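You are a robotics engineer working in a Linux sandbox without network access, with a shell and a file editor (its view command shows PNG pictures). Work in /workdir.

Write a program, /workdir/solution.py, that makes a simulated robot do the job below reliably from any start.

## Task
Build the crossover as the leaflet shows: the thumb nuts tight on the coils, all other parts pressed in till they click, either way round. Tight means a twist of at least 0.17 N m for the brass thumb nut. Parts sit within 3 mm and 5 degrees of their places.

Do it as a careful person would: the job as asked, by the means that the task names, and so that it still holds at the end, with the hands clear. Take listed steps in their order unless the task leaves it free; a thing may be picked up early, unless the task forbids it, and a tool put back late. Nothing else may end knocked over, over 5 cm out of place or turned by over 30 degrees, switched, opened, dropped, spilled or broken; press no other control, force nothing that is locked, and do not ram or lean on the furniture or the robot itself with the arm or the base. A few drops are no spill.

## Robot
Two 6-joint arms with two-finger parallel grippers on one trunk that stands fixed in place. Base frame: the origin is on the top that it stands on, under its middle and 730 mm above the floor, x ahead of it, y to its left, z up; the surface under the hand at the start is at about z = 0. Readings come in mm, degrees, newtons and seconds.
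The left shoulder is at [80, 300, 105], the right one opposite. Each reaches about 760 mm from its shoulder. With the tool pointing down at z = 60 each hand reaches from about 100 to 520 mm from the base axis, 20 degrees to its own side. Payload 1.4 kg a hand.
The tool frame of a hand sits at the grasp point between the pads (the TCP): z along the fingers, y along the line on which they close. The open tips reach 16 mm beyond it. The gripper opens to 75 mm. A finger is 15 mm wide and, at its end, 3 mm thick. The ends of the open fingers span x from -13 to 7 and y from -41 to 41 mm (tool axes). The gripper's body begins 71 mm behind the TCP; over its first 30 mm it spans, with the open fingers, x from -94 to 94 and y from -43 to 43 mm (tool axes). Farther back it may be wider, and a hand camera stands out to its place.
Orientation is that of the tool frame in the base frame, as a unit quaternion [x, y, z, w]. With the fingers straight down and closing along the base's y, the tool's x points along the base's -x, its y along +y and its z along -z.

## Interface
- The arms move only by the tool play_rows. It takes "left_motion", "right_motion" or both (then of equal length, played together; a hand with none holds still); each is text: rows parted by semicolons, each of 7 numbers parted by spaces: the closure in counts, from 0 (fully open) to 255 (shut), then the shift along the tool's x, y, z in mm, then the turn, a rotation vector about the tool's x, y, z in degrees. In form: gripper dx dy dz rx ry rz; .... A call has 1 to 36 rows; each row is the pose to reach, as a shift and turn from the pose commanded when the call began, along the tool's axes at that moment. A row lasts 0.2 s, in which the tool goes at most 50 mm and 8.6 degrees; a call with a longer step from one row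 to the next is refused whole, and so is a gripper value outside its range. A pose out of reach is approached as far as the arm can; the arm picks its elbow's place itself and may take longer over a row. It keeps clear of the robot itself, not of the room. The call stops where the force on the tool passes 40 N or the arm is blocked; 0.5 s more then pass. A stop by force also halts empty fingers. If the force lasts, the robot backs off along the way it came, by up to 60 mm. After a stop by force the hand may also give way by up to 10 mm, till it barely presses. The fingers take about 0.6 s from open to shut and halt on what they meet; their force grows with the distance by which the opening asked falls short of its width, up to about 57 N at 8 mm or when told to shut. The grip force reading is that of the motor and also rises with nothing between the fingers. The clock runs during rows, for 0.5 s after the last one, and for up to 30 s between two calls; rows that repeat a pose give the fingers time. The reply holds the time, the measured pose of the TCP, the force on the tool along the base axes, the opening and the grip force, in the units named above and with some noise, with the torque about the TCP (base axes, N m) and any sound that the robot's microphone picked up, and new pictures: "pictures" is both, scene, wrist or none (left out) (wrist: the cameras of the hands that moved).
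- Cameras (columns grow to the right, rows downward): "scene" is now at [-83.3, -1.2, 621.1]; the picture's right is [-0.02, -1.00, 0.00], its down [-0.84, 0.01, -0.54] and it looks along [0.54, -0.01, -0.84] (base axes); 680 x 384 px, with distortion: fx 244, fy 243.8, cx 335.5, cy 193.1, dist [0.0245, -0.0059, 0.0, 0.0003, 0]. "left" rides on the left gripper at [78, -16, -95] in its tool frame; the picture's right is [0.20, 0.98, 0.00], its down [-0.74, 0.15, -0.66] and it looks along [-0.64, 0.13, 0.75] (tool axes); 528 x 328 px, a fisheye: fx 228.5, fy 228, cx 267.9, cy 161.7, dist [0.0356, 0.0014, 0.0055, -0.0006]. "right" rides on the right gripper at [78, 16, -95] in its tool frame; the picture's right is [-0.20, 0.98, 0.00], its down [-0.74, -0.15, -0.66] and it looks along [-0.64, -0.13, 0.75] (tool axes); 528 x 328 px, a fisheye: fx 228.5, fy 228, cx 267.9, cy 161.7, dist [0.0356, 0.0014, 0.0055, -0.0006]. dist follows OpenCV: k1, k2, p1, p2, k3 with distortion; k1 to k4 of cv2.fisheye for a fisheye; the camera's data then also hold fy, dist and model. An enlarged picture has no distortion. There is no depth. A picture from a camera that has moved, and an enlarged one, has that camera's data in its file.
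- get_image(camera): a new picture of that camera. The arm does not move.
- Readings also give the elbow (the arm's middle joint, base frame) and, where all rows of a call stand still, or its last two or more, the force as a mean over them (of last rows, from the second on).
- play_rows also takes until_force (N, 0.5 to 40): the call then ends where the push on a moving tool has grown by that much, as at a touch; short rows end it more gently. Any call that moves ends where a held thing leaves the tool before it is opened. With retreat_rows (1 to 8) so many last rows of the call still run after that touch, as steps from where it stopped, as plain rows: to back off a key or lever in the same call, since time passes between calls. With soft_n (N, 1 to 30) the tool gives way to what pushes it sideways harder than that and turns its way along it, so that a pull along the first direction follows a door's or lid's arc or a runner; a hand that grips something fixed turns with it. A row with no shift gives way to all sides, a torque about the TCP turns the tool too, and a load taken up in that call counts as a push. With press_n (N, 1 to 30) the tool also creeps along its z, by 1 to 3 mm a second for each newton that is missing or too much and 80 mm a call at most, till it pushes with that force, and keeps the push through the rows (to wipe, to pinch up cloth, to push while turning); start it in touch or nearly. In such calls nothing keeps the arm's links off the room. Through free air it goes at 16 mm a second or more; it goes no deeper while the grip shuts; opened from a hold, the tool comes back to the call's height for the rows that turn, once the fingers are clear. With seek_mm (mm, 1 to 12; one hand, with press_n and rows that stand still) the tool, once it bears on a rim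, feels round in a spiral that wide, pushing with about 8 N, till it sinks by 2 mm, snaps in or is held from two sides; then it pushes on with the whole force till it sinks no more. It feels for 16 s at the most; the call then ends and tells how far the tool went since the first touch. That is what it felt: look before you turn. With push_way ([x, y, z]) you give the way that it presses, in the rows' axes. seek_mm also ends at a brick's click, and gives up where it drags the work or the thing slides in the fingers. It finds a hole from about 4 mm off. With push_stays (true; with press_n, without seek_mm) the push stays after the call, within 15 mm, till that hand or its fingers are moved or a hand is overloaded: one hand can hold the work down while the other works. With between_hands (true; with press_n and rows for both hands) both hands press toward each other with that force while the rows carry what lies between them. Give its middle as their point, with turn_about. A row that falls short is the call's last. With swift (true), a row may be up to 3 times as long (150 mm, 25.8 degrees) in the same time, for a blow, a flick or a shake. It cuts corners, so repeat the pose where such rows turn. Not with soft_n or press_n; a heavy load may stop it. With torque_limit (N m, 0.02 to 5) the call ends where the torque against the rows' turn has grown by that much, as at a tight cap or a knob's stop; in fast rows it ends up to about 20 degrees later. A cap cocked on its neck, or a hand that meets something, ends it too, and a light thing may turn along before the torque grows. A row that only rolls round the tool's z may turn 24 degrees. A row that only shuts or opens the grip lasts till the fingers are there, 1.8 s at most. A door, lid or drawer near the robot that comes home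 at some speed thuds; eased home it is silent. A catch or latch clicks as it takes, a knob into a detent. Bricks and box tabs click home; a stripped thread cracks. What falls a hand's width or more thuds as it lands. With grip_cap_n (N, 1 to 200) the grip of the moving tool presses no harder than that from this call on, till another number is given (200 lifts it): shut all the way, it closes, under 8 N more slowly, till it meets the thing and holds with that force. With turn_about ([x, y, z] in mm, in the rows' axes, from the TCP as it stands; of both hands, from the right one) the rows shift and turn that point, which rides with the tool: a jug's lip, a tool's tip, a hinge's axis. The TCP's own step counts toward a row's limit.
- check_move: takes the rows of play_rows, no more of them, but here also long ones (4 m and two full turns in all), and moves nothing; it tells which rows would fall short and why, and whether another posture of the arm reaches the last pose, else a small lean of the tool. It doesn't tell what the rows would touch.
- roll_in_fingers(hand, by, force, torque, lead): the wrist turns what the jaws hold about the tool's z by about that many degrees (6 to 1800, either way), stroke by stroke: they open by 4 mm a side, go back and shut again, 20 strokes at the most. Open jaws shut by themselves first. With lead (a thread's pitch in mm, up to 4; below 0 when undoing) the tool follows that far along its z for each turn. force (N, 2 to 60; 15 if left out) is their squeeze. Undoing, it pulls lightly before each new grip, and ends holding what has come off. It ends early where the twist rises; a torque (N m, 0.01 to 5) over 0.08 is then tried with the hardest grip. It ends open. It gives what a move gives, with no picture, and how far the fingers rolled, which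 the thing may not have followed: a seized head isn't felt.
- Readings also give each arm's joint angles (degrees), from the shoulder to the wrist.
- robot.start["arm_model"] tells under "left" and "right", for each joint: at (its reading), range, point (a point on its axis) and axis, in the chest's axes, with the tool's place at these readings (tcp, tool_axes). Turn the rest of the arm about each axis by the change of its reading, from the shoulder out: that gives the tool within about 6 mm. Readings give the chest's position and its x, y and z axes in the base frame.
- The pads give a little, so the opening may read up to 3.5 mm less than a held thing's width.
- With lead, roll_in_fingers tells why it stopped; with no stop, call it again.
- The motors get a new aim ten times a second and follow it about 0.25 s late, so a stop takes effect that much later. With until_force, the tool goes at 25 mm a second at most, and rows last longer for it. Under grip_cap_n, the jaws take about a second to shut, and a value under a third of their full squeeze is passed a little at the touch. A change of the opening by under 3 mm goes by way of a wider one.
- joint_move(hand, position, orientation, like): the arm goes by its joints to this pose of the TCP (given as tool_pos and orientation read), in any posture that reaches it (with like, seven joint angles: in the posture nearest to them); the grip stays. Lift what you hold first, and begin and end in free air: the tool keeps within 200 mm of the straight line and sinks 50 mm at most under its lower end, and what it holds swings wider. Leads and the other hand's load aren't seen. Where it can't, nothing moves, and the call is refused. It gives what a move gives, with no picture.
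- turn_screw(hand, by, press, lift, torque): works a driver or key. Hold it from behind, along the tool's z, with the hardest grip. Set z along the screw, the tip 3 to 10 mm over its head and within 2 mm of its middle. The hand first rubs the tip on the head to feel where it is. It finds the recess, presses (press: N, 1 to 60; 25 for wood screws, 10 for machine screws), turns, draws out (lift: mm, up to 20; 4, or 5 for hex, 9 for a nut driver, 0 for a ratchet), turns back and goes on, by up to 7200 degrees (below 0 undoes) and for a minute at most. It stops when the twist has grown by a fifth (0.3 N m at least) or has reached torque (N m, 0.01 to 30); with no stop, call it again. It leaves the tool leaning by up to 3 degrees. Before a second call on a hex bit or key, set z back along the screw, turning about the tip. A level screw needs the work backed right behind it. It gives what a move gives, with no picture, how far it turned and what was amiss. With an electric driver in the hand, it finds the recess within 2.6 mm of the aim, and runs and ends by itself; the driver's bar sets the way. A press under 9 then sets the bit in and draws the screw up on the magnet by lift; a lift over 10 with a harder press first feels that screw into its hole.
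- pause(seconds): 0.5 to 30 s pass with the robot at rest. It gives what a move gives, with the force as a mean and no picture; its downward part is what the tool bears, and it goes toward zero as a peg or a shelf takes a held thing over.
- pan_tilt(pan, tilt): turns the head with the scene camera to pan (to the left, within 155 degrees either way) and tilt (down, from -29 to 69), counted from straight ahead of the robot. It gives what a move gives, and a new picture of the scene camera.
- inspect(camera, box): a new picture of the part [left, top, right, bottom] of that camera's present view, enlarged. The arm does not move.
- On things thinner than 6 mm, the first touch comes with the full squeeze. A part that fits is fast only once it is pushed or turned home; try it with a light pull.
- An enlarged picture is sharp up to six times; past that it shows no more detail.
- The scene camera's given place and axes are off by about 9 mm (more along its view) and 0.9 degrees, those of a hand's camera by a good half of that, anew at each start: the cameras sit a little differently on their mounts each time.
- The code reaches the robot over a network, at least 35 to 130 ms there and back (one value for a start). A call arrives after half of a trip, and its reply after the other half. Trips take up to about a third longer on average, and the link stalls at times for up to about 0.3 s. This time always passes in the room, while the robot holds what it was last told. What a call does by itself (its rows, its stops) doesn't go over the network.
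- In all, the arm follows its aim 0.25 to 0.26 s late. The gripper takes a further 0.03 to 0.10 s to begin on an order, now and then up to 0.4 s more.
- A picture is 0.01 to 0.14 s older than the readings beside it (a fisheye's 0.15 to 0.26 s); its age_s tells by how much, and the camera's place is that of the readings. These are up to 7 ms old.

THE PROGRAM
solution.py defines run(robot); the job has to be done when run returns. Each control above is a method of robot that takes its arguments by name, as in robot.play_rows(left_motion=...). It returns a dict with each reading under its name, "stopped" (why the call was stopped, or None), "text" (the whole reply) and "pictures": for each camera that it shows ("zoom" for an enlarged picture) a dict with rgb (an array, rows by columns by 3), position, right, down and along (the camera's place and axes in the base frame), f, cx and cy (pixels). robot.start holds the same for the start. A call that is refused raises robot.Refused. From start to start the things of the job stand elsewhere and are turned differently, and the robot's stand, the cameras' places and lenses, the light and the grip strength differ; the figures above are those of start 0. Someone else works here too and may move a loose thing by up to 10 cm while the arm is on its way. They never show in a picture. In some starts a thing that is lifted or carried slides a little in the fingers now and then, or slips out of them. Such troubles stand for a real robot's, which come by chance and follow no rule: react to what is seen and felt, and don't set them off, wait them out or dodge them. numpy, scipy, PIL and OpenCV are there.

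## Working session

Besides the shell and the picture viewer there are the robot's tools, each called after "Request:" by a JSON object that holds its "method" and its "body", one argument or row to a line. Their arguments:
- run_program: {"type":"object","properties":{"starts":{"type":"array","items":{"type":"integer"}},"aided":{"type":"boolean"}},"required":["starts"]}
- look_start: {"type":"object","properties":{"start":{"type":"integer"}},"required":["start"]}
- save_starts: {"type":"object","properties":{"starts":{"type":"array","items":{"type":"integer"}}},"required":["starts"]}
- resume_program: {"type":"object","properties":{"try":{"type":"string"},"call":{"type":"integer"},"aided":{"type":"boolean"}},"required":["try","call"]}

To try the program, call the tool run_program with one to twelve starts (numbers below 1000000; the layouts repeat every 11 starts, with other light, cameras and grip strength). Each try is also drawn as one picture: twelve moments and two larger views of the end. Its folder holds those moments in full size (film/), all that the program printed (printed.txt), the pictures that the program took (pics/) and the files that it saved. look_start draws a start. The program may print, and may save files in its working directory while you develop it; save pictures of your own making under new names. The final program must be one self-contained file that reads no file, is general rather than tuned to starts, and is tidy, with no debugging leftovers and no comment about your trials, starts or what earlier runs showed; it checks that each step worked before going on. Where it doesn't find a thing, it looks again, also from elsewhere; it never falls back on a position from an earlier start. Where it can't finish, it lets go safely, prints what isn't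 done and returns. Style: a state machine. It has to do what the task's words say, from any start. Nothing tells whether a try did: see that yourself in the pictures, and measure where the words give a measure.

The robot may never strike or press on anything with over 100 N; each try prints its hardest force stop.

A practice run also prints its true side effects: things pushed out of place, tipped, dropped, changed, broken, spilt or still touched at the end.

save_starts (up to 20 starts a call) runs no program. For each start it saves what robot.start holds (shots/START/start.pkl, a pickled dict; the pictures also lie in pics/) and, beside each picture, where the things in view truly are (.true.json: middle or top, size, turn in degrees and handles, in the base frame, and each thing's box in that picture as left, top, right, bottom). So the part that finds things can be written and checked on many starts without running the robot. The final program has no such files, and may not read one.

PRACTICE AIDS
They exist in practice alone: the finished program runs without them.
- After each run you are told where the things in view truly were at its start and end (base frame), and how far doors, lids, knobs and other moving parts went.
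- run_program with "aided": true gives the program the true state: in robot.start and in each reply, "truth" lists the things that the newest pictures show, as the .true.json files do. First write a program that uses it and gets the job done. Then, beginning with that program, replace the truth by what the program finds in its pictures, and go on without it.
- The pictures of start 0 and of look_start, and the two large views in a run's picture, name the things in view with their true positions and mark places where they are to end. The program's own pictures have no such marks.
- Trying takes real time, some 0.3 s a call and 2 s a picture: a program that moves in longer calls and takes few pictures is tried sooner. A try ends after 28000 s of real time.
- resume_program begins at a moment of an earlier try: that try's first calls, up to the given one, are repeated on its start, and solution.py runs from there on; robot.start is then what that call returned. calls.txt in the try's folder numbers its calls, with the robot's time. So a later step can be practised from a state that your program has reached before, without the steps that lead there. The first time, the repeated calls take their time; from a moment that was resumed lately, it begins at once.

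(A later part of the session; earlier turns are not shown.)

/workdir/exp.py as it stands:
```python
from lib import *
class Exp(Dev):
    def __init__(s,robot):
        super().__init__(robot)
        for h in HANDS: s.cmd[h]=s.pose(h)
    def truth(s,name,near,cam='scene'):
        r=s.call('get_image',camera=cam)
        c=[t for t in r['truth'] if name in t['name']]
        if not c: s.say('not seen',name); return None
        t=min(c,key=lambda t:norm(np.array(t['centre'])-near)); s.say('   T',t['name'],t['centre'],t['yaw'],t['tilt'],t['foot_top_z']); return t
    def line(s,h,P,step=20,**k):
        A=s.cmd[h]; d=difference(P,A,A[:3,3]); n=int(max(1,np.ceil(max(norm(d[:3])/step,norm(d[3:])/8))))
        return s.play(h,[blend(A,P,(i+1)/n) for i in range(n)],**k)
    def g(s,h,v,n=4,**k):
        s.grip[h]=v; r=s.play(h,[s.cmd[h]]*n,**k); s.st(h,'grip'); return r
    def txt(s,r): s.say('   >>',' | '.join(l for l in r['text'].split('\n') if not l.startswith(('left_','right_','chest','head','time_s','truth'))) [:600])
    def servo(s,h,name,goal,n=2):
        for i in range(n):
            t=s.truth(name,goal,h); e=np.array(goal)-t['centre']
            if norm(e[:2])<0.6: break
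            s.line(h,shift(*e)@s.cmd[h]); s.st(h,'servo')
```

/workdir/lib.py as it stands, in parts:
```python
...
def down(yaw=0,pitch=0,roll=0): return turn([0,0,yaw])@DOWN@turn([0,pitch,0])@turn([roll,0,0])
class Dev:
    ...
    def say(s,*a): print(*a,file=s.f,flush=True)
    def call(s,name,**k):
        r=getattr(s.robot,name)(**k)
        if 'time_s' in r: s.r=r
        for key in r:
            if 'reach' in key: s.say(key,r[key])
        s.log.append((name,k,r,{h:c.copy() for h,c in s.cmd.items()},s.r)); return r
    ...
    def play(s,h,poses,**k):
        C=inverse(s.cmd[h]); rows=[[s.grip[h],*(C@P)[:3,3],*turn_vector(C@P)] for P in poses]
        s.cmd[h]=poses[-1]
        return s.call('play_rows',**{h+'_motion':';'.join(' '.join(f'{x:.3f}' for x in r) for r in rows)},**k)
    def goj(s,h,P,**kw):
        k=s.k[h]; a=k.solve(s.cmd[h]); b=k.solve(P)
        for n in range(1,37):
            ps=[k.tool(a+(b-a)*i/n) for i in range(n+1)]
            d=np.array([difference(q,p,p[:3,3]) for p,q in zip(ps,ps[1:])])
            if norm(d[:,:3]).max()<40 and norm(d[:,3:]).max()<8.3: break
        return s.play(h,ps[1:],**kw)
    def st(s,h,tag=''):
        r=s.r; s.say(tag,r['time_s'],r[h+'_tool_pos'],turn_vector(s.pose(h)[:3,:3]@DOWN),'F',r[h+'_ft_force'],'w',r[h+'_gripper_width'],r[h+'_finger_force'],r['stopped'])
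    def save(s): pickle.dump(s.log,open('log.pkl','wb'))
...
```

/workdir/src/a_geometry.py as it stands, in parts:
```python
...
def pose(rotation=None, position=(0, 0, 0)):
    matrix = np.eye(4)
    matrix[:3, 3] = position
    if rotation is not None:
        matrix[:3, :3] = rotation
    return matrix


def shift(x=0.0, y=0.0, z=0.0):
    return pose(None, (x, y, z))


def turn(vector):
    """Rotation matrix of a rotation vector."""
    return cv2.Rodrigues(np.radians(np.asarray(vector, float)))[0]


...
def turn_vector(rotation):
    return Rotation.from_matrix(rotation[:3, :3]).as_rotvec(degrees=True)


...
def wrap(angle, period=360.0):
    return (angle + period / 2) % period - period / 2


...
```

```bash
cd /workdir && cat runs/017*/log.txt | cut -c1-330
```

```text
down 2.8 [330.1, -223.6, 37.8] [  0.23   0.12 -25.88] F [0.7, -0.4, 1.1] w 40.2 0.1 None
grip 4.6 [329.6, -223.0, 37.0] [  0.    -0.23 -25.77] F [1.0, 0.5, 2.7] w 11.0 57.4 None
up 6.0 [329.5, -223.5, 97.7] [ -0.23   0.35 -25.77] F [0.1, 0.0, -1.4] w 11.0 57.5 None
   T ceramic resistor [329.0, -226.0, 80.0] -113.0 2 [71.0, 89.0]
over 8.2 [319.0, -5.2, 84.5] [ 0.   -0.34 -0.11] F [-2.4, -3.0, -1.2] w 11.0 57.0 None
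   T ceramic resistor [320.0, -9.0, 66.0] -88.0 2 [57.0, 75.0]
servo 9.3 [315.3, -5.8, 60.7] [-0.23  0.23  0.11] F [1.4, 1.4, 0.5] w 11.0 57.6 None
   T ceramic resistor [317.0, -11.0, 42.0] -88.0 2 [33.0, 51.0]
servo 10.2 [314.2, -2.6, 64.1] [0. 0. 0.] F [-0.5, -1.8, -2.6] w 11.0 57.3 None
   T ceramic resistor [317.0, -7.0, 45.0] -88.0 2 [36.0, 54.0]
seek 14.4 [314.6, -3.0, 49.7] [ 1.95 -0.34 -0.11] F [0.3, 0.4, -1.9] w 11.0 57.1 stopped in row 10 (right hand): it sank and bears again, or is held from two sides; the commanded pose is now the measured one
   >> right joints allow a turn about the tool's z of: [70.0, -170.0] | the right tool went since the first touch: [-0.2, -1.0, -0.7] | heard: snap | stopped in row 10 (right hand): it sank and bears again, or is held from two sides; the commanded pose is now the measured one
   T ceramic resistor [317.0, -7.0, 31.0] -88.0 0 [22.0, 39.0]
press 17.1 [314.1, -2.8, 47.1] [ 3.44 -1.26  0.  ] F [1.9, -0.8, 18.7] w 11.0 57.4 None
   >> right joints allow a turn about the tool's z of: [70.0, -170.0]
   T ceramic resistor [317.0, -7.0, 31.0] -88.0 0 [22.0, 39.0]
grip 18.8 [315.9, -3.2, 39.5] [ 2.86 -1.03  0.23] F [2.4, -0.3, 17.7] w 37.6 0.1 None
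clear 20.0 [316.0, -4.6, 62.5] [ 1.49 -0.34  0.11] F [-2.5, -2.9, -4.5] w 38.2 0.0 None
sync 20.8 [317.2, -5.2, 61.1] [ 1.6  -0.46  0.  ] F [0.3, 1.1, -1.5] w 38.2 0.0 None
   >> 
   T ceramic resistor [317.0, -7.0, 49.0] -88.0 5 [39.0, 60.0]
real 59.2626895904541
down 23.8 [321.2, -117.0, 59.7] [ 3.98 -0.23 39.75] F [3.3, 2.5, 11.5] w 38.4 0.0 None
grip 25.6 [322.5, -118.3, 58.4] [ 3.04 -1.52 39.4 ] F [1.4, 0.3, 8.3] w 16.6 56.5 None
up 26.8 [323.5, -128.6, 95.7] [-0.94  0.   39.41] F [-2.4, -2.4, -5.7] w 16.6 57.2 None
   T black can capacitor [326.0, -150.0, 22.0] 7.0 90 [11.0, 32.0]
over 28.3 [319.2, 27.0, 85.0] [-0.47 -0.47 40.13] F [-3.9, -5.0, -1.3] w 0.0 44.1 None
   T black can capacitor [326.0, -150.0, 22.0] 7.0 90 [11.0, 32.0]
right hand out of reach, approached as far as the arm can row 1 (row 1: joint 4 at its end (1 is at the shoulder); short by 8.0 mm and 0.0 degrees)
servo 29.2 [320.1, 27.1, 84.2] [-0.59 -0.59 40.13] F [1.3, 1.7, 0.3] w 0.0 43.9 stopped in row 1 (right hand): the held thing left the tool; the commanded pose is now the measured one
   T black can capacitor [326.0, -150.0, 22.0] 7.0 90 [11.0, 32.0]
right hand out of reach, approached as far as the arm can row 2 (row 2: joint 4 at its end (1 is at the shoulder); short by 20.0 mm and 0.0 degrees)
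servo 30.3 [321.5, 42.8, 87.5] [ 0.   -1.29 40.24] F [-1.0, -2.3, -0.6] w 0.0 43.9 None
   T black can capacitor [326.0, -150.0, 22.0] 7.0 90 [11.0, 32.0]
right hand out of reach, approached as far as the arm can row 1 (row 1: joint 4 at its end (1 is at the shoulder); short by 17.0 mm and 0.0 degrees)
servo 31.2 [319.8, 45.2, 85.9] [ 0.12 -1.29 40.24] F [0.6, 0.8, 0.3] w 0.0 43.9 None
   T black can capacitor [326.0, -150.0, 22.0] 7.0 90 [11.0, 32.0]
right hand out of reach, approached as far as the arm can row 1 (row 1: joint 4 at its end (1 is at the shoulder); short by 15.0 mm and 0.0 degrees)
servo 32.1 [318.1, 46.5, 86.0] [ 0.12 -1.29 40.39] F [-4.8, -5.4, -2.7] w 0.0 43.5 None
seek 52.0 [319.3, 49.2, 49.8] [ 1.99 -4.09 39.9 ] F [1.6, 1.4, 10.3] w 0.0 43.7 None
   >> right joints allow a turn about the tool's z of: [110.0, -130.0] | the right tool went since the first touch: [0.2, 0.3, -0.7]
   T black can capacitor [326.0, -150.0, 22.0] 7.0 90 [11.0, 32.0]
press 54.7 [319.0, 48.8, 47.9] [ 2.57 -5.15 39.88] F [0.4, -0.2, 20.1] w 0.0 43.8 None
   >> right joints allow a turn about the tool's z of: [110.0, -130.0]
   T black can capacitor [326.0, -150.0, 22.0] 7.0 90 [11.0, 32.0]
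grip 56.6 [310.6, 63.2, 48.6] [ 5.16 -5.75 42.11] F [-5.4, 0.0, 17.7] w 43.7 0.0 None
clear 57.8 [307.8, 52.6, 57.8] [ 1.99 -1.99 41.36] F [-5.0, -5.9, -0.9] w 44.7 0.2 None
sync 58.7 [308.8, 50.9, 57.8] [ 0.12 -0.12 40.24] F [-3.8, -6.5, -1.8] w 44.7 0.1 None
   >> 
   T black can capacitor [326.0, -150.0, 22.0] 7.0 90 [11.0, 32.0]
real 164.86076498031616
down 62.6 [397.3, -248.7, 40.2] [-0.11 -0.46  2.86] F [0.2, 0.4, 0.7] w 39.8 0.1 None
grip 64.3 [396.7, -249.1, 38.8] [-0.23  0.    2.86] F [-0.4, -0.1, 0.3] w 15.1 57.2 None
up 65.7 [396.2, -248.2, 96.1] [-0.34  0.57  2.98] F [-3.1, -0.4, -1.6] w 15.1 57.2 None
   T green terminal block [395.0, -250.0, 78.0] 96.0 1 [68.0, 89.0]
over 67.4 [354.1, -75.7, 84.3] [0.   0.23 0.34] F [-1.1, -0.4, -1.0] w 15.1 57.1 None
   T green terminal block [354.0, -79.0, 65.0] 93.0 2 [55.0, 76.0]
servo 68.5 [359.0, -68.5, 68.4] [ 0.23 -0.11  0.34] F [0.9, -0.3, 3.6] w 15.1 57.2 None
   T green terminal block [360.0, -73.0, 49.0] 93.0 2 [39.0, 60.0]
servo 69.4 [358.6, -68.4, 68.4] [ 0.34 -0.46  0.23] F [1.0, 0.9, 5.5] w 15.1 57.0 None
   T green terminal block [360.0, -73.0, 49.0] 93.0 2 [39.0, 60.0]
servo 70.4 [357.9, -68.0, 68.2] [ 0.46 -1.03  0.23] F [3.1, -0.5, 7.8] w 15.1 56.9 None
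   T green terminal block [360.0, -73.0, 49.0] 92.0 2 [38.0, 60.0]
servo 71.3 [357.2, -68.0, 68.0] [ 0.69 -1.72  0.23] F [2.4, -0.5, 7.8] w 15.1 57.5 None
seek 88.3 [358.8, -69.3, 67.9] [ 1.72 -1.6   0.34] F [2.4, 1.9, 10.0] w 15.0 57.1 None
   >> right joints allow a turn about the tool's z of: [80.0, -160.0] | the right tool went since the first touch: [0.3, 0.0, -0.1]
   T green terminal block [360.0, -73.0, 49.0] 92.0 2 [39.0, 60.0]
press 91.0 [357.1, -70.8, 64.4] [ 1.95 -2.06  0.  ] F [0.9, 0.7, 23.2] w 15.0 57.2 None
   >> right joints allow a turn about the tool's z of: [80.0, -160.0]
   T green terminal block [358.0, -74.0, 48.0] 92.0 3 [37.0, 59.0]
grip 92.7 [358.4, -73.4, 48.7] [ 1.49 -1.6  -0.34] F [-0.5, -2.7, 12.7] w 39.7 0.0 None
clear 93.9 [357.5, -71.5, 83.2] [ 1.03 -0.8  -0.34] F [-4.5, -3.1, -0.4] w 39.8 0.0 None
sync 94.8 [357.4, -72.0, 85.5] [ 0.34 -0.46 -0.23] F [-1.2, -1.0, -1.3] w 39.8 0.0 None
   >> 
   T green terminal block [365.0, -66.0, 50.0] 91.0 6 [38.0, 62.0]
real 277.10540795326233
down 98.7 [195.5, -228.7, 38.3] [ 0.   -0.12 69.89] F [0.5, 0.7, 2.0] w 39.8 0.1 None
grip 100.3 [194.7, -229.2, 37.8] [-0.12  0.   69.89] F [0.3, -0.6, 1.0] w 9.0 57.1 None
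up 101.7 [193.8, -230.4, 97.1] [-0.12  0.24 70.05] F [0.1, 0.2, -0.8] w 9.0 57.1 None
   T orange blade fuse [200.0, -232.0, 82.0] -108.0 3 [70.0, 93.0]
over 104.1 [407.4, -46.0, 84.4] [ 0.    0.13 89.35] F [-3.8, -4.1, -1.9] w 9.0 57.0 None
   T orange blade fuse [411.0, -45.0, 69.0] -89.0 2 [58.0, 81.0]
servo 105.2 [401.0, -49.9, 59.8] [ 0.    0.51 89.59] F [3.0, 2.5, 0.9] w 9.0 56.8 None
   T orange blade fuse [404.0, -50.0, 44.0] -89.0 2 [32.0, 55.0]
servo 106.1 [401.3, -46.8, 63.8] [ 0.    0.   89.84] F [-3.4, -2.8, -1.0] w 9.0 57.0 None
   T orange blade fuse [405.0, -46.0, 49.0] -89.0 2 [37.0, 60.0]
servo 107.0 [400.9, -47.6, 60.5] [ 0.    0.   89.84] F [1.5, 1.2, 0.2] w 9.0 56.5 None
   T orange blade fuse [404.0, -47.0, 45.0] -89.0 2 [34.0, 56.0]
servo 107.9 [401.2, -48.2, 60.6] [ 0.    0.13 89.84] F [-0.2, -0.7, -1.2] w 9.0 57.0 None
seek 126.1 [401.3, -47.9, 52.4] [-3.7  -5.36 90.4 ] F [-1.2, -2.6, 8.9] w 8.9 56.9 None
   >> right joints allow a turn about the tool's z of: [170.0, -70.0] | the right tool went since the first touch: [0.6, -0.6, 0.0]
   T orange blade fuse [407.0, -47.0, 39.0] -88.0 7 [28.0, 51.0]
press 128.8 [403.1, -48.7, 50.4] [-5.48 -6.76 90.41] F [1.2, -0.2, 19.2] w 8.9 57.1 None
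   >> right joints allow a turn about the tool's z of: [170.0, -70.0]
   T orange blade fuse [409.0, -47.0, 39.0] -87.0 9 [27.0, 51.0]
grip 129.8 [404.7, -47.8, 48.1] [-5.74 -6.76 90.57] F [2.8, 1.0, 1.1] w 20.7 0.6 stopped in row 1 (right hand): the force on the tool passed its limit at 40 N (the readings are from after the stop); the commanded pose is now the measured one
clear 131.1 [395.2, -50.0, 98.9] [-4.85 -5.75 90.78] F [0.6, 0.3, -1.4] w 40.0 0.1 None
sync 132.0 [394.4, -49.7, 100.3] [-0.13 -0.25 90.  ] F [-4.8, -3.7, -1.7] w 40.0 0.0 None
   >> stops so far: 1, the hardest at 40 N
   T orange blade fuse [411.0, -46.0, 39.0] -87.0 6 [27.0, 51.0]
real 393.87276101112366
```

```bash
cd /workdir; for r in runs/005* runs/010* runs/011* runs/012* runs/015* runs/016* runs/017*; do echo $r $(stat -c '%y' $r/solution.py | cut -c12-19) first-pic $(ls -tr $r/pics/*.png | head -1 | xargs stat -c '%y' | cut -c12-19) log-birth $(stat -c '%w' $r/log.txt | cut -c12-19) log $(stat -c '%y' $r/log.txt | cut -c12-19) film $(stat -c '%y' $r/film.png | cut -c12-19) $(tail -1 $r/calls.txt) pics $(ls $r/pics/*.png | wc -l); done; nproc; ps aux | head -20
```

```text
runs/005_start3 17:49:50 first-pic 00:00:00 log-birth 17:49:52 log 17:52:46 film 00:00:00 90 125.6 s play_rows pics 47
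runs/005_start9 17:49:50 first-pic 00:00:00 log-birth 17:49:52 log 17:52:48 film 00:00:00 90 137.8 s play_rows pics 47
runs/010_start1 18:22:22 first-pic 00:00:00 log-birth 18:22:24 log 18:22:59 film 00:00:00 16 23.7 s play_rows pics 9
runs/010_start3 18:22:21 first-pic 00:00:00 log-birth 18:22:24 log 18:22:55 film 00:00:00 16 22.4 s play_rows pics 9
runs/010_start9 18:22:21 first-pic 00:00:00 log-birth 18:22:24 log 18:22:56 film 00:00:00 16 22.9 s play_rows pics 9
runs/011_start0 18:27:44 first-pic 00:00:00 log-birth 18:27:47 log 18:28:44 film 00:00:00 18 22.0 s play_rows pics 10
runs/012_start0 18:30:13 first-pic 00:00:00 log-birth 18:30:55 log 18:36:40 film 00:00:00 43 309.6 s get_image pics 11
runs/015_start0 18:42:51 first-pic 00:00:00 log-birth 18:43:46 log 18:45:04 film 00:00:00 49 84.4 s play_rows pics 4
runs/016_start0 18:45:50 first-pic 00:00:00 log-birth 18:46:38 log 18:52:17 film 00:00:00 104 192.4 s get_image pics 13
runs/017_start0 18:54:09 first-pic 00:00:00 log-birth 18:54:11 log 19:00:45 film 00:00:00 85 132.1 s get_image pics 34
2
USER       PID %CPU %MEM    VSZ   RSS TTY      STAT START   TIME COMMAND
root         1  0.4  0.3  66952 12764 ?        S<Ll 17:33   0:24 /process_api --firecracker-init --addr 0.0.0.0:2024 --max-ws-buffer-size 32768 --block-local-connections --log-vsock-port 5002 --control-vsock-port 5001 --listen-vsock-port 2024 --tcp-readiness-only --auth-required
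root         2  0.0  0.0      0     0 ?        S    17:33   0:00 [kthreadd]
root         3  0.0  0.0      0     0 ?        S    17:33   0:00 [pool_workqueue_release]
root         4  0.0  0.0      0     0 ?        I<   17:33   0:00 [kworker/R-rcu_gp]
root         5  0.0  0.0      0     0 ?        I<   17:33   0:00 [kworker/R-sync_wq]
root         6  0.0  0.0      0     0 ?        I<   17:33   0:00 [kworker/R-kvfree_rcu_reclaim]
root         7  0.0  0.0      0     0 ?        I<   17:33   0:00 [kworker/R-slub_flushwq]
root         8  0.0  0.0      0     0 ?        I<   17:33   0:00 [kworker/R-netns]
root        10  0.0  0.0      0     0 ?        I<   17:33   0:00 [kworker/0:0H-events_highpri]
root        12  0.0  0.0      0     0 ?        I    17:33   0:00 [kworker/u8:0-ext4-rsv-conversion]
root        13  0.0  0.0      0     0 ?        I<   17:33   0:00 [kworker/R-mm_percpu_wq]
root        14  0.0  0.0      0     0 ?        S    17:33   0:00 [ksoftirqd/0]
root        15  0.0  0.0      0     0 ?        I    17:33   0:02 [rcu_preempt]
root        16  0.0  0.0      0     0 ?        S    17:33   0:00 [rcu_exp_par_gp_kthread_worker/0]
root        17  0.0  0.0      0     0 ?        S    17:33   0:00 [rcu_exp_gp_kthread_worker]
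root        18  0.0  0.0      0     0 ?        S    17:33   0:00 [migration/0]
root        19  0.0  0.0      0     0 ?        I<   17:33   0:00 [kworker/R-vmap_drain]
root        20  0.0  0.0      0     0 ?        I<   17:33   0:00 [kworker/R-vmap_drain_helpers]
root        21  0.0  0.0      0     0 ?        S    17:33   0:00 [cpuhp/0]
```

```bash
cd /workdir && python3 -c "
import json
for t in json.load(open('shots/6/pics/000_scene.true.json'))['things']: print(t['name'],t['centre'],t['yaw'],t['tilt'])" && cat > solution.py <<'EOF'
import sys; sys.path.insert(0,'/workdir')
from exp import *
def cnt(w): return int(np.clip(255-w/75*255,0,255))
def run(robot):
    d=Exp(robot); t0=time.time(); S=int(os.getcwd().split('start')[-1])
    def sync(h):
        P=pose(d.cmd[h][:3,:3],d.pose(h)[:3,3])
        r=d.call('joint_move',hand=h,position=list(P[:3,3]),orientation=list(Rotation.from_matrix(P[:3,:3]).as_quat())); d.cmd[h]=P
    def job(h,name,at,yaw,gz,goal,yaw2,half,w,off,rim=6,ty=None,seek=True):
        d.say('=====',name,off); d.grip[h]=cnt(min(75,w+28))
        d.goj(h,pose(down(yaw),[*at,100])); d.line(h,pose(down(yaw),[*at,gz]))
        d.g(h,255); d.line(h,pose(down(yaw),[*at,85])); d.st(h,'up')
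        d.goj(h,pose(down(yaw2),[*goal,max(80,gz+rim+20)])); t=d.truth(name,[*goal,60],h)
        if ty is not None: d.line(h,pose(turn([0,0,wrap(ty-t['yaw'],180)])@d.cmd[h][:3,:3],d.cmd[h][:3,3]))
        d.servo(h,name,[goal[0]+off[0],goal[1]+off[1],23+half+rim+6],3); t=d.truth(name,[*goal,60],h)
        if not seek: return
        r=d.play(h,[d.cmd[h]]*10,press_n=20,seek_mm=4); d.st(h,'seek'); d.txt(r)
        d.truth(name,[*goal,40],h)
        if r['stopped'] and 'measured' in r['stopped']: d.cmd[h]=d.pose(h)
        else:
            r=d.line(h,shift(0,0,15)@d.cmd[h]); d.st(h,'unload')
        d.g(h,cnt(w+6),2); d.line(h,shift(0,0,45)@d.cmd[h]); d.st(h,'clear'); sync(h)
        d.truth(name,[*goal,40],h); d.say('real',time.time()-t0)
    R='right'
    try:
      if S in (0,11,22):
        o={0:1.5,11:2.5,22:-1.5}[S]
        job(R,'resistor',(330,-224),-26,36,(317,-7),0,8.5,12,(0,o),ty=90)
        job(R,'terminal',(396,-250),3,36,(357,-74),0,10,16,(o,o/2),ty=90)
        job(R,'fuse',(195,-229),70,38,(405,-47),90,11,10,(o,0),ty=90)
        job(R,'black',(323,-125),110,42,(320,29),110,15,21,(o,0),rim=8)
      if S==6:
        t=[t for t in robot.start['truth'] if 'resistor' in t['name'] and t['tilt']>170][0]; d.say(t)
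        job(R,'resistor',t['centre'][:2],wrap(t['yaw']+90,180),t['centre'][2]+16,(317,-40),0,8.5,12,(0,0),ty=90)
      if S==33:
        h='left'
        job(h,'medium',(209,220),-40,33,(397,73),-40,13,48,(0,0),rim=37)
        job(h,'nut',(484,120),-110,36,(397,73),-40,9.5,25,(0,0),rim=37,seek=False)
        d.line(h,shift(0,0,-14)@d.cmd[h],step=4); d.st(h,'on'); t=d.truth('nut',[397,73,60],h)
        if t['centre'][2]>66:
            r=d.play(h,[d.cmd[h]]*10,press_n=6,seek_mm=4); d.st(h,'seek'); d.txt(r); d.cmd[h]=d.pose(h)
        c=d.pose(h)[:3,3].copy(); d.line(h,pose(down(-40),c))
        def roll(a,b,step=8,**kw):
            n=int(np.ceil(abs(b-a)/step))
            return d.play(h,[pose(down(a+(b-a)*(i+1)/n),c) for i in range(n)],**kw)
        yaw=-40; total=0
        for i in range(14):
            r=roll(yaw,-145,15 if i<9 else 8,torque_limit=0.15); d.st(h,'turn'); d.say(r['left_moment'],time.time()-t0)
            if r['stopped']:
                d.cmd[h]=d.pose(h); t=d.truth('nut',[397,73,50],h); break
            c[2]-=(yaw+145)/360
            d.grip[h]=cnt(33); d.play(h,[pose(down(-145),c)]*2)
            roll(-145,75,22.5); yaw=75
            d.g(h,cnt(21),2)
        d.g(h,cnt(33),2); y0=turn_vector(d.pose(h)[:3,:3]@DOWN)[2]; d.line(h,pose(down(y0),c)); roll(y0,40,22); d.g(h,255,3)
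        for i in range(1,20):
            P=pose(down(40-3*i),c); r=d.play(h,[P]*4); d.say(i*3,turn_vector(d.pose(h)[:3,:3]@DOWN)[2].round(1),r['left_moment'],r.get('heard'),r['stopped'])
            if i%3==0: d.truth('nut',[397,73,50],h)
            if r['stopped']: break
    finally: d.save()
EOF
```

```text
large copper coil [194.0, 241.0, 26.0] 16.0 0
medium copper coil [451.0, 395.0, 24.0] 25.0 0
small copper coil [486.0, 198.0, 22.0] 158.0 0
brass thumb nut [313.0, 384.0, 21.0] 18.0 0
brass thumb nut [242.0, 75.0, 21.0] 66.0 0
brass thumb nut [155.0, 87.0, 10.0] 27.0 0
ceramic resistor [547.0, -172.0, 9.0] 20.0 180
ceramic resistor [180.0, -15.0, 16.0] -101.0 18
green terminal block [296.0, -333.0, 8.0] 45.0 90
green terminal block [140.0, -219.0, 10.0] 134.0 0
orange blade fuse [197.0, -239.0, 22.0] -78.0 0
yellow can capacitor [443.0, -254.0, 34.0] -164.0 0
blue can capacitor [569.0, -263.0, 20.0] 127.0 0
red can capacitor [359.0, -187.0, 29.0] -54.0 0
black can capacitor [268.0, -247.0, 26.0] 43.0 0
circuit board [357.0, 65.0, 38.0] -90.0 0
```

Request:
{"method": "run_program", "body": {
  "starts": [0,11,22,6,33],
  "aided": true
}}

```text
start 0: the program ran to its end; ended at 120 s after 81 calls; force stops 0; side effects: none; picture: runs/018_start0/film.png
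truly, at the start (base frame, mm): large copper coil middle [439.0, 339.0, 26.0], turned 177.0 degrees; medium copper coil middle [209.0, 220.0, 24.0], turned -47.0 degrees; small copper coil middle [195.0, 306.0, 22.0], turned -26.0 degrees; brass thumb nut middle [339.0, 392.0, 21.0], turned -101.0 degrees; brass thumb nut middle [177.0, 25.0, 10.0], turned -119.0 degrees; brass thumb nut middle [484.0, 120.0, 21.0], turned -150.0 degrees; ceramic resistor middle [330.0, -224.0, 20.0], turned -116.0 degrees; ceramic resistor middle [256.0, -291.0, 20.0], turned -137.0 degrees; green terminal block middle [227.0, 68.0, 21.0], turned -5.0 degrees; green terminal block middle [396.0, -250.0, 21.0], turned 93.0 degrees; orange blade fuse middle [195.0, -229.0, 22.0], turned -110.0 degrees; yellow can capacitor middle [478.0, -97.0, 34.0], turned 41.0 degrees; blue can capacitor middle [558.0, -261.0, 20.0], turned 65.0 degrees; red can capacitor middle [493.0, -226.0, 29.0], turned 13.0 degrees; black can capacitor middle [323.0, -125.0, 26.0], turned 7.0 degrees; circuit board middle [357.0, 65.0, 38.0], turned -90.0 degrees
truly, at the end (base frame, mm): large copper coil middle [439.0, 339.0, 26.0], turned 177.0 degrees; medium copper coil middle [209.0, 220.0, 24.0], turned -47.0 degrees; small copper coil middle [195.0, 306.0, 22.0], turned -26.0 degrees; brass thumb nut middle [339.0, 392.0, 21.0], turned -101.0 degrees; brass thumb nut middle [177.0, 25.0, 10.0], turned -119.0 degrees; brass thumb nut middle [484.0, 120.0, 21.0], turned -150.0 degrees; ceramic resistor middle [319.0, -7.0, 34.0], turned -91.0 degrees; green terminal block middle [227.0, 68.0, 21.0], turned -5.0 degrees; green terminal block middle [357.0, -74.0, 32.0], turned 89.0 degrees; orange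 blade fuse middle [404.0, -47.0, 38.0], turned -90.0 degrees; yellow can capacitor middle [478.0, -97.0, 34.0], turned 41.0 degrees; black can capacitor middle [319.0, 27.0, 42.0], turned 4.0 degrees; circuit board middle [357.0, 65.0, 38.0], turned -90.0 degrees; crossover kit board middle [357.0, 65.0, 10.0], turned -90.0 degrees; crossover leaflet middle [651.0, 3.0, 133.0], turned -92.0 degrees; cable reeler crank middle [306.0, 680.0, 312.0], turned to 0.0 degrees (shut 0.0, open 360.0)
truly, parts that move: cable reeler crank turns from 0 (shut) to 360 (open) degrees: 0 at the start, 0 to 0 on the way, 0 at the end

start 11: the program ran to its end; ended at 102 s after 76 calls; force stops 0; side effects: none; picture: runs/018_start11/film.png
truly, at the start (base frame, mm): large copper coil middle [439.0, 339.0, 26.0], turned 177.0 degrees; medium copper coil middle [209.0, 220.0, 24.0], turned -47.0 degrees; small copper coil middle [195.0, 306.0, 22.0], turned -26.0 degrees; brass thumb nut middle [339.0, 392.0, 21.0], turned -101.0 degrees; brass thumb nut middle [177.0, 25.0, 10.0], turned -119.0 degrees; brass thumb nut middle [484.0, 120.0, 21.0], turned -150.0 degrees; ceramic resistor middle [330.0, -224.0, 20.0], turned -116.0 degrees; ceramic resistor middle [256.0, -291.0, 20.0], turned -137.0 degrees; green terminal block middle [227.0, 68.0, 21.0], turned -5.0 degrees; green terminal block middle [396.0, -250.0, 21.0], turned 93.0 degrees; orange blade fuse middle [195.0, -229.0, 22.0], turned -110.0 degrees; yellow can capacitor middle [478.0, -97.0, 34.0], turned 41.0 degrees; blue can capacitor middle [558.0, -261.0, 20.0], turned 65.0 degrees; red can capacitor middle [493.0, -226.0, 29.0], turned 13.0 degrees; black can capacitor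 middle [323.0, -125.0, 26.0], turned 7.0 degrees; circuit board middle [357.0, 65.0, 38.0], turned -90.0 degrees
truly, at the end (base frame, mm): large copper coil middle [439.0, 339.0, 26.0], turned 177.0 degrees; medium copper coil middle [209.0, 220.0, 24.0], turned -47.0 degrees; small copper coil middle [195.0, 306.0, 22.0], turned -26.0 degrees; brass thumb nut middle [339.0, 392.0, 21.0], turned -101.0 degrees; brass thumb nut middle [177.0, 25.0, 10.0], turned -119.0 degrees; brass thumb nut middle [484.0, 120.0, 21.0], turned -150.0 degrees; ceramic resistor middle [317.0, -7.0, 31.0], turned -90.0 degrees; green terminal block middle [227.0, 68.0, 21.0], turned -5.0 degrees; green terminal block middle [359.0, -74.0, 36.0], turned 90.0 degrees; orange blade fuse middle [405.0, -48.0, 33.0], turned -89.0 degrees; yellow can capacitor middle [478.0, -97.0, 34.0], turned 41.0 degrees; black can capacitor middle [319.0, 28.0, 37.0], turned 8.0 degrees; circuit board middle [357.0, 65.0, 38.0], turned -90.0 degrees; crossover kit board middle [357.0, 65.0, 10.0], turned -90.0 degrees; crossover leaflet middle [651.0, 3.0, 133.0], turned -92.0 degrees; cable reeler crank middle [306.0, 680.0, 312.0], turned to 0.0 degrees (shut 0.0, open 360.0)
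truly, parts that move: cable reeler crank turns from 0 (shut) to 360 (open) degrees: 0 at the start, 0 to 0 on the way, 0 at the end

start 22: the program ran to its end; ended at 78 s after 78 calls; force stops 0; side effects: none; picture: runs/018_start22/film.png
truly, at the start (base frame, mm): large copper coil middle [439.0, 339.0, 26.0], turned 177.0 degrees; medium copper coil middle [209.0, 220.0, 24.0], turned -47.0 degrees; small copper coil middle [195.0, 306.0, 22.0], turned -26.0 degrees; brass thumb nut middle [339.0, 392.0, 21.0], turned -101.0 degrees; brass thumb nut middle [177.0, 25.0, 10.0], turned -119.0 degrees; brass thumb nut middle [484.0, 120.0, 21.0], turned -150.0 degrees; ceramic resistor middle [330.0, -224.0, 20.0], turned -116.0 degrees; ceramic resistor middle [256.0, -291.0, 20.0], turned -137.0 degrees; green terminal block middle [227.0, 68.0, 21.0], turned -5.0 degrees; green terminal block middle [396.0, -250.0, 21.0], turned 93.0 degrees; orange blade fuse middle [195.0, -229.0, 22.0], turned -110.0 degrees; yellow can capacitor middle [478.0, -97.0, 34.0], turned 41.0 degrees; blue can capacitor middle [558.0, -261.0, 20.0], turned 65.0 degrees; red can capacitor middle [493.0, -226.0, 29.0], turned 13.0 degrees; black can capacitor middle [323.0, -125.0, 26.0], turned 7.0 degrees; circuit board middle [357.0, 65.0, 38.0], turned -90.0 degrees
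truly, at the end (base frame, mm): large copper coil middle [439.0, 339.0, 26.0], turned 177.0 degrees; medium copper coil middle [209.0, 220.0, 24.0], turned -47.0 degrees; small copper coil middle [195.0, 306.0, 22.0], turned -26.0 degrees; brass thumb nut middle [339.0, 392.0, 21.0], turned -101.0 degrees; brass thumb nut middle [177.0, 25.0, 10.0], turned -119.0 degrees; brass thumb nut middle [484.0, 120.0, 21.0], turned -150.0 degrees; ceramic resistor middle [316.0, -7.0, 31.0], turned -90.0 degrees; green terminal block middle [227.0, 68.0, 21.0], turned -5.0 degrees; green terminal block middle [356.0, -74.0, 32.0], turned 89.0 degrees; orange blade fuse middle [403.0, -48.0, 33.0], turned -89.0 degrees; yellow can capacitor middle [478.0, -97.0, 34.0], turned 41.0 degrees; black can capacitor middle [319.0, 29.0, 37.0], turned 7.0 degrees; circuit board middle [356.0, 65.0, 38.0], turned -90.0 degrees; crossover kit board middle [357.0, 65.0, 10.0], turned -90.0 degrees; crossover leaflet middle [651.0, 3.0, 133.0], turned -92.0 degrees; cable reeler crank middle [306.0, 680.0, 312.0], turned to 0.0 degrees (shut 0.0, open 360.0)
truly, parts that move: cable reeler crank turns from 0 (shut) to 360 (open) degrees: 0 at the start, 0 to 0 on the way, 0 at the end

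start 6: the program crashed; ended at 0 s after 0 calls; force stops 0; side effects: none; picture: runs/018_start6/film.png
truly, at the start (base frame, mm): large copper coil middle [194.0, 241.0, 26.0], turned 16.0 degrees; medium copper coil middle [451.0, 395.0, 24.0], turned 25.0 degrees; small copper coil middle [486.0, 198.0, 22.0], turned 158.0 degrees; brass thumb nut middle [313.0, 384.0, 21.0], turned 18.0 degrees; brass thumb nut middle [242.0, 75.0, 21.0], turned 66.0 degrees; brass thumb nut middle [155.0, 87.0, 10.0], turned 27.0 degrees; ceramic resistor middle [547.0, -172.0, 9.0], turned 20.0 degrees; ceramic resistor middle [180.0, -15.0, 16.0], turned -101.0 degrees; green terminal block middle [296.0, -333.0, 8.0], turned 45.0 degrees; green terminal block middle [140.0, -219.0, 10.0], turned 134.0 degrees; orange blade fuse middle [197.0, -239.0, 22.0], turned -78.0 degrees; yellow can capacitor middle [443.0, -254.0, 34.0], turned -164.0 degrees; blue can capacitor middle [569.0, -263.0, 20.0], turned 127.0 degrees; red can capacitor middle [359.0, -187.0, 29.0], turned -54.0 degrees; black can capacitor middle [268.0, -247.0, 26.0], turned 43.0 degrees; circuit board middle [357.0, 65.0, 38.0], turned -90.0 degrees
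truly, at the end (base frame, mm): large copper coil middle [194.0, 241.0, 26.0], turned 16.0 degrees; medium copper coil middle [451.0, 395.0, 24.0], turned 25.0 degrees; small copper coil middle [486.0, 198.0, 22.0], turned 158.0 degrees; brass thumb nut middle [313.0, 384.0, 21.0], turned 18.0 degrees; brass thumb nut middle [242.0, 75.0, 21.0], turned 66.0 degrees; brass thumb nut middle [155.0, 87.0, 10.0], turned 27.0 degrees; ceramic resistor middle [547.0, -172.0, 9.0], turned 20.0 degrees; ceramic resistor middle [180.0, -15.0, 16.0], turned -101.0 degrees; green terminal block middle [296.0, -333.0, 8.0], turned 45.0 degrees; green terminal block middle [140.0, -219.0, 10.0], turned 134.0 degrees; orange blade fuse middle [197.0, -239.0, 22.0], turned -78.0 degrees; yellow can capacitor middle [443.0, -254.0, 34.0], turned -164.0 degrees; blue can capacitor middle [569.0, -263.0, 20.0], turned 127.0 degrees; red can capacitor middle [359.0, -187.0, 29.0], turned -54.0 degrees; black can capacitor middle [268.0, -247.0, 26.0], turned 43.0 degrees; circuit board middle [357.0, 65.0, 38.0], turned -90.0 degrees
  r = _umath_linalg.det(a, signature=signature)
Traceback (most recent call last):
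  File "solution.py", line 34, in run
    job(R,'resistor',t['centre'][:2],wrap(t['yaw']+90,180),t['centre'][2]+16,(317,-40),0,8.5,12,(0,0),ty=90)
    ~~~^^^^^^^^^^^^^^^^^^^^^^^^^^^^^^^^^^^^^^^^^^^^^^^^^^^^^^^^^^^^^^^^^^^^^^^^^^^^^^^^^^^^^^^^^^^^^^^^^^^^^
  File "solution.py", line 11, in job
    d.goj(h,pose(down(yaw),[*at,100])); d.line(h,pose(down(yaw),[*at,gz]))
    ~~~~~^^^^^^^^^^^^^^^^^^^^^^^^^^^^^
  File "/workdir/lib.py", line 29, in goj
    d=np.array([difference(q,p,p[:3,3]) for p,q in zip(ps,ps[1:])])
                ~~~~~~~~~~^^^^^^^^^^^^^
  File "/workdir/src/a_geometry.py", line 86, in difference
    return np.r_[apply(delta, pivot) - pivot, turn_vector(delta)]
                                              ~~~~~~~~~~~^^^^^^^
  File "/workdir/src/a_geometry.py", line 41, in turn_vector
    return Rotation.from_matrix(rotation[:3, :3]).as_rotvec(degrees=True)
           ~~~~~~~~~~~~~~~~~~~~^^^^^^^^^^^^^^^^^^
  File "scipy/spatial/transform/_rotation.pyx", line 1159, in scipy.spatial.transform._rotation.Rotation.from_matrix
numpy.linalg.LinAlgError: SVD did not converge

start 33: the program ran to its end; ended at 208 s after 120 calls; force stops 0; side effects: xo nut2 is still touched; picture: runs/018_start33/film.png
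truly, at the start (base frame, mm): large copper coil middle [439.0, 339.0, 26.0], turned 177.0 degrees; medium copper coil middle [209.0, 220.0, 24.0], turned -47.0 degrees; small copper coil middle [195.0, 306.0, 22.0], turned -26.0 degrees; brass thumb nut middle [339.0, 392.0, 21.0], turned -101.0 degrees; brass thumb nut middle [177.0, 25.0, 10.0], turned -119.0 degrees; brass thumb nut middle [484.0, 120.0, 21.0], turned -150.0 degrees; ceramic resistor middle [330.0, -224.0, 20.0], turned -116.0 degrees; ceramic resistor middle [256.0, -291.0, 20.0], turned -137.0 degrees; green terminal block middle [227.0, 68.0, 21.0], turned -5.0 degrees; green terminal block middle [396.0, -250.0, 21.0], turned 93.0 degrees; orange blade fuse middle [195.0, -229.0, 22.0], turned -110.0 degrees; yellow can capacitor middle [478.0, -97.0, 34.0], turned 41.0 degrees; blue can capacitor middle [558.0, -261.0, 20.0], turned 65.0 degrees; red can capacitor middle [493.0, -226.0, 29.0], turned 13.0 degrees; black can capacitor middle [323.0, -125.0, 26.0], turned 7.0 degrees; circuit board middle [357.0, 65.0, 38.0], turned -90.0 degrees
truly, at the end (base frame, mm): large copper coil middle [439.0, 339.0, 26.0], turned 177.0 degrees; medium copper coil middle [395.0, 74.0, 35.0], turned -49.0 degrees; small copper coil middle [195.0, 306.0, 22.0], turned -26.0 degrees; brass thumb nut middle [177.0, 25.0, 10.0], turned -119.0 degrees; brass thumb nut middle [396.0, 73.0, 61.0], turned -124.0 degrees; ceramic resistor middle [330.0, -224.0, 20.0], turned -116.0 degrees; ceramic resistor middle [256.0, -291.0, 20.0], turned -137.0 degrees; green terminal block middle [227.0, 68.0, 21.0], turned -5.0 degrees; green terminal block middle [396.0, -250.0, 21.0], turned 93.0 degrees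; orange blade fuse middle [195.0, -229.0, 22.0], turned -110.0 degrees; yellow can capacitor middle [478.0, -97.0, 34.0], turned 41.0 degrees; blue can capacitor middle [558.0, -261.0, 20.0], turned 65.0 degrees; red can capacitor middle [493.0, -226.0, 29.0], turned 14.0 degrees; black can capacitor middle [323.0, -125.0, 26.0], turned 7.0 degrees; circuit board middle [356.0, 65.0, 38.0], turned -90.0 degrees; crossover kit board middle [357.0, 65.0, 10.0], turned -90.0 degrees
```

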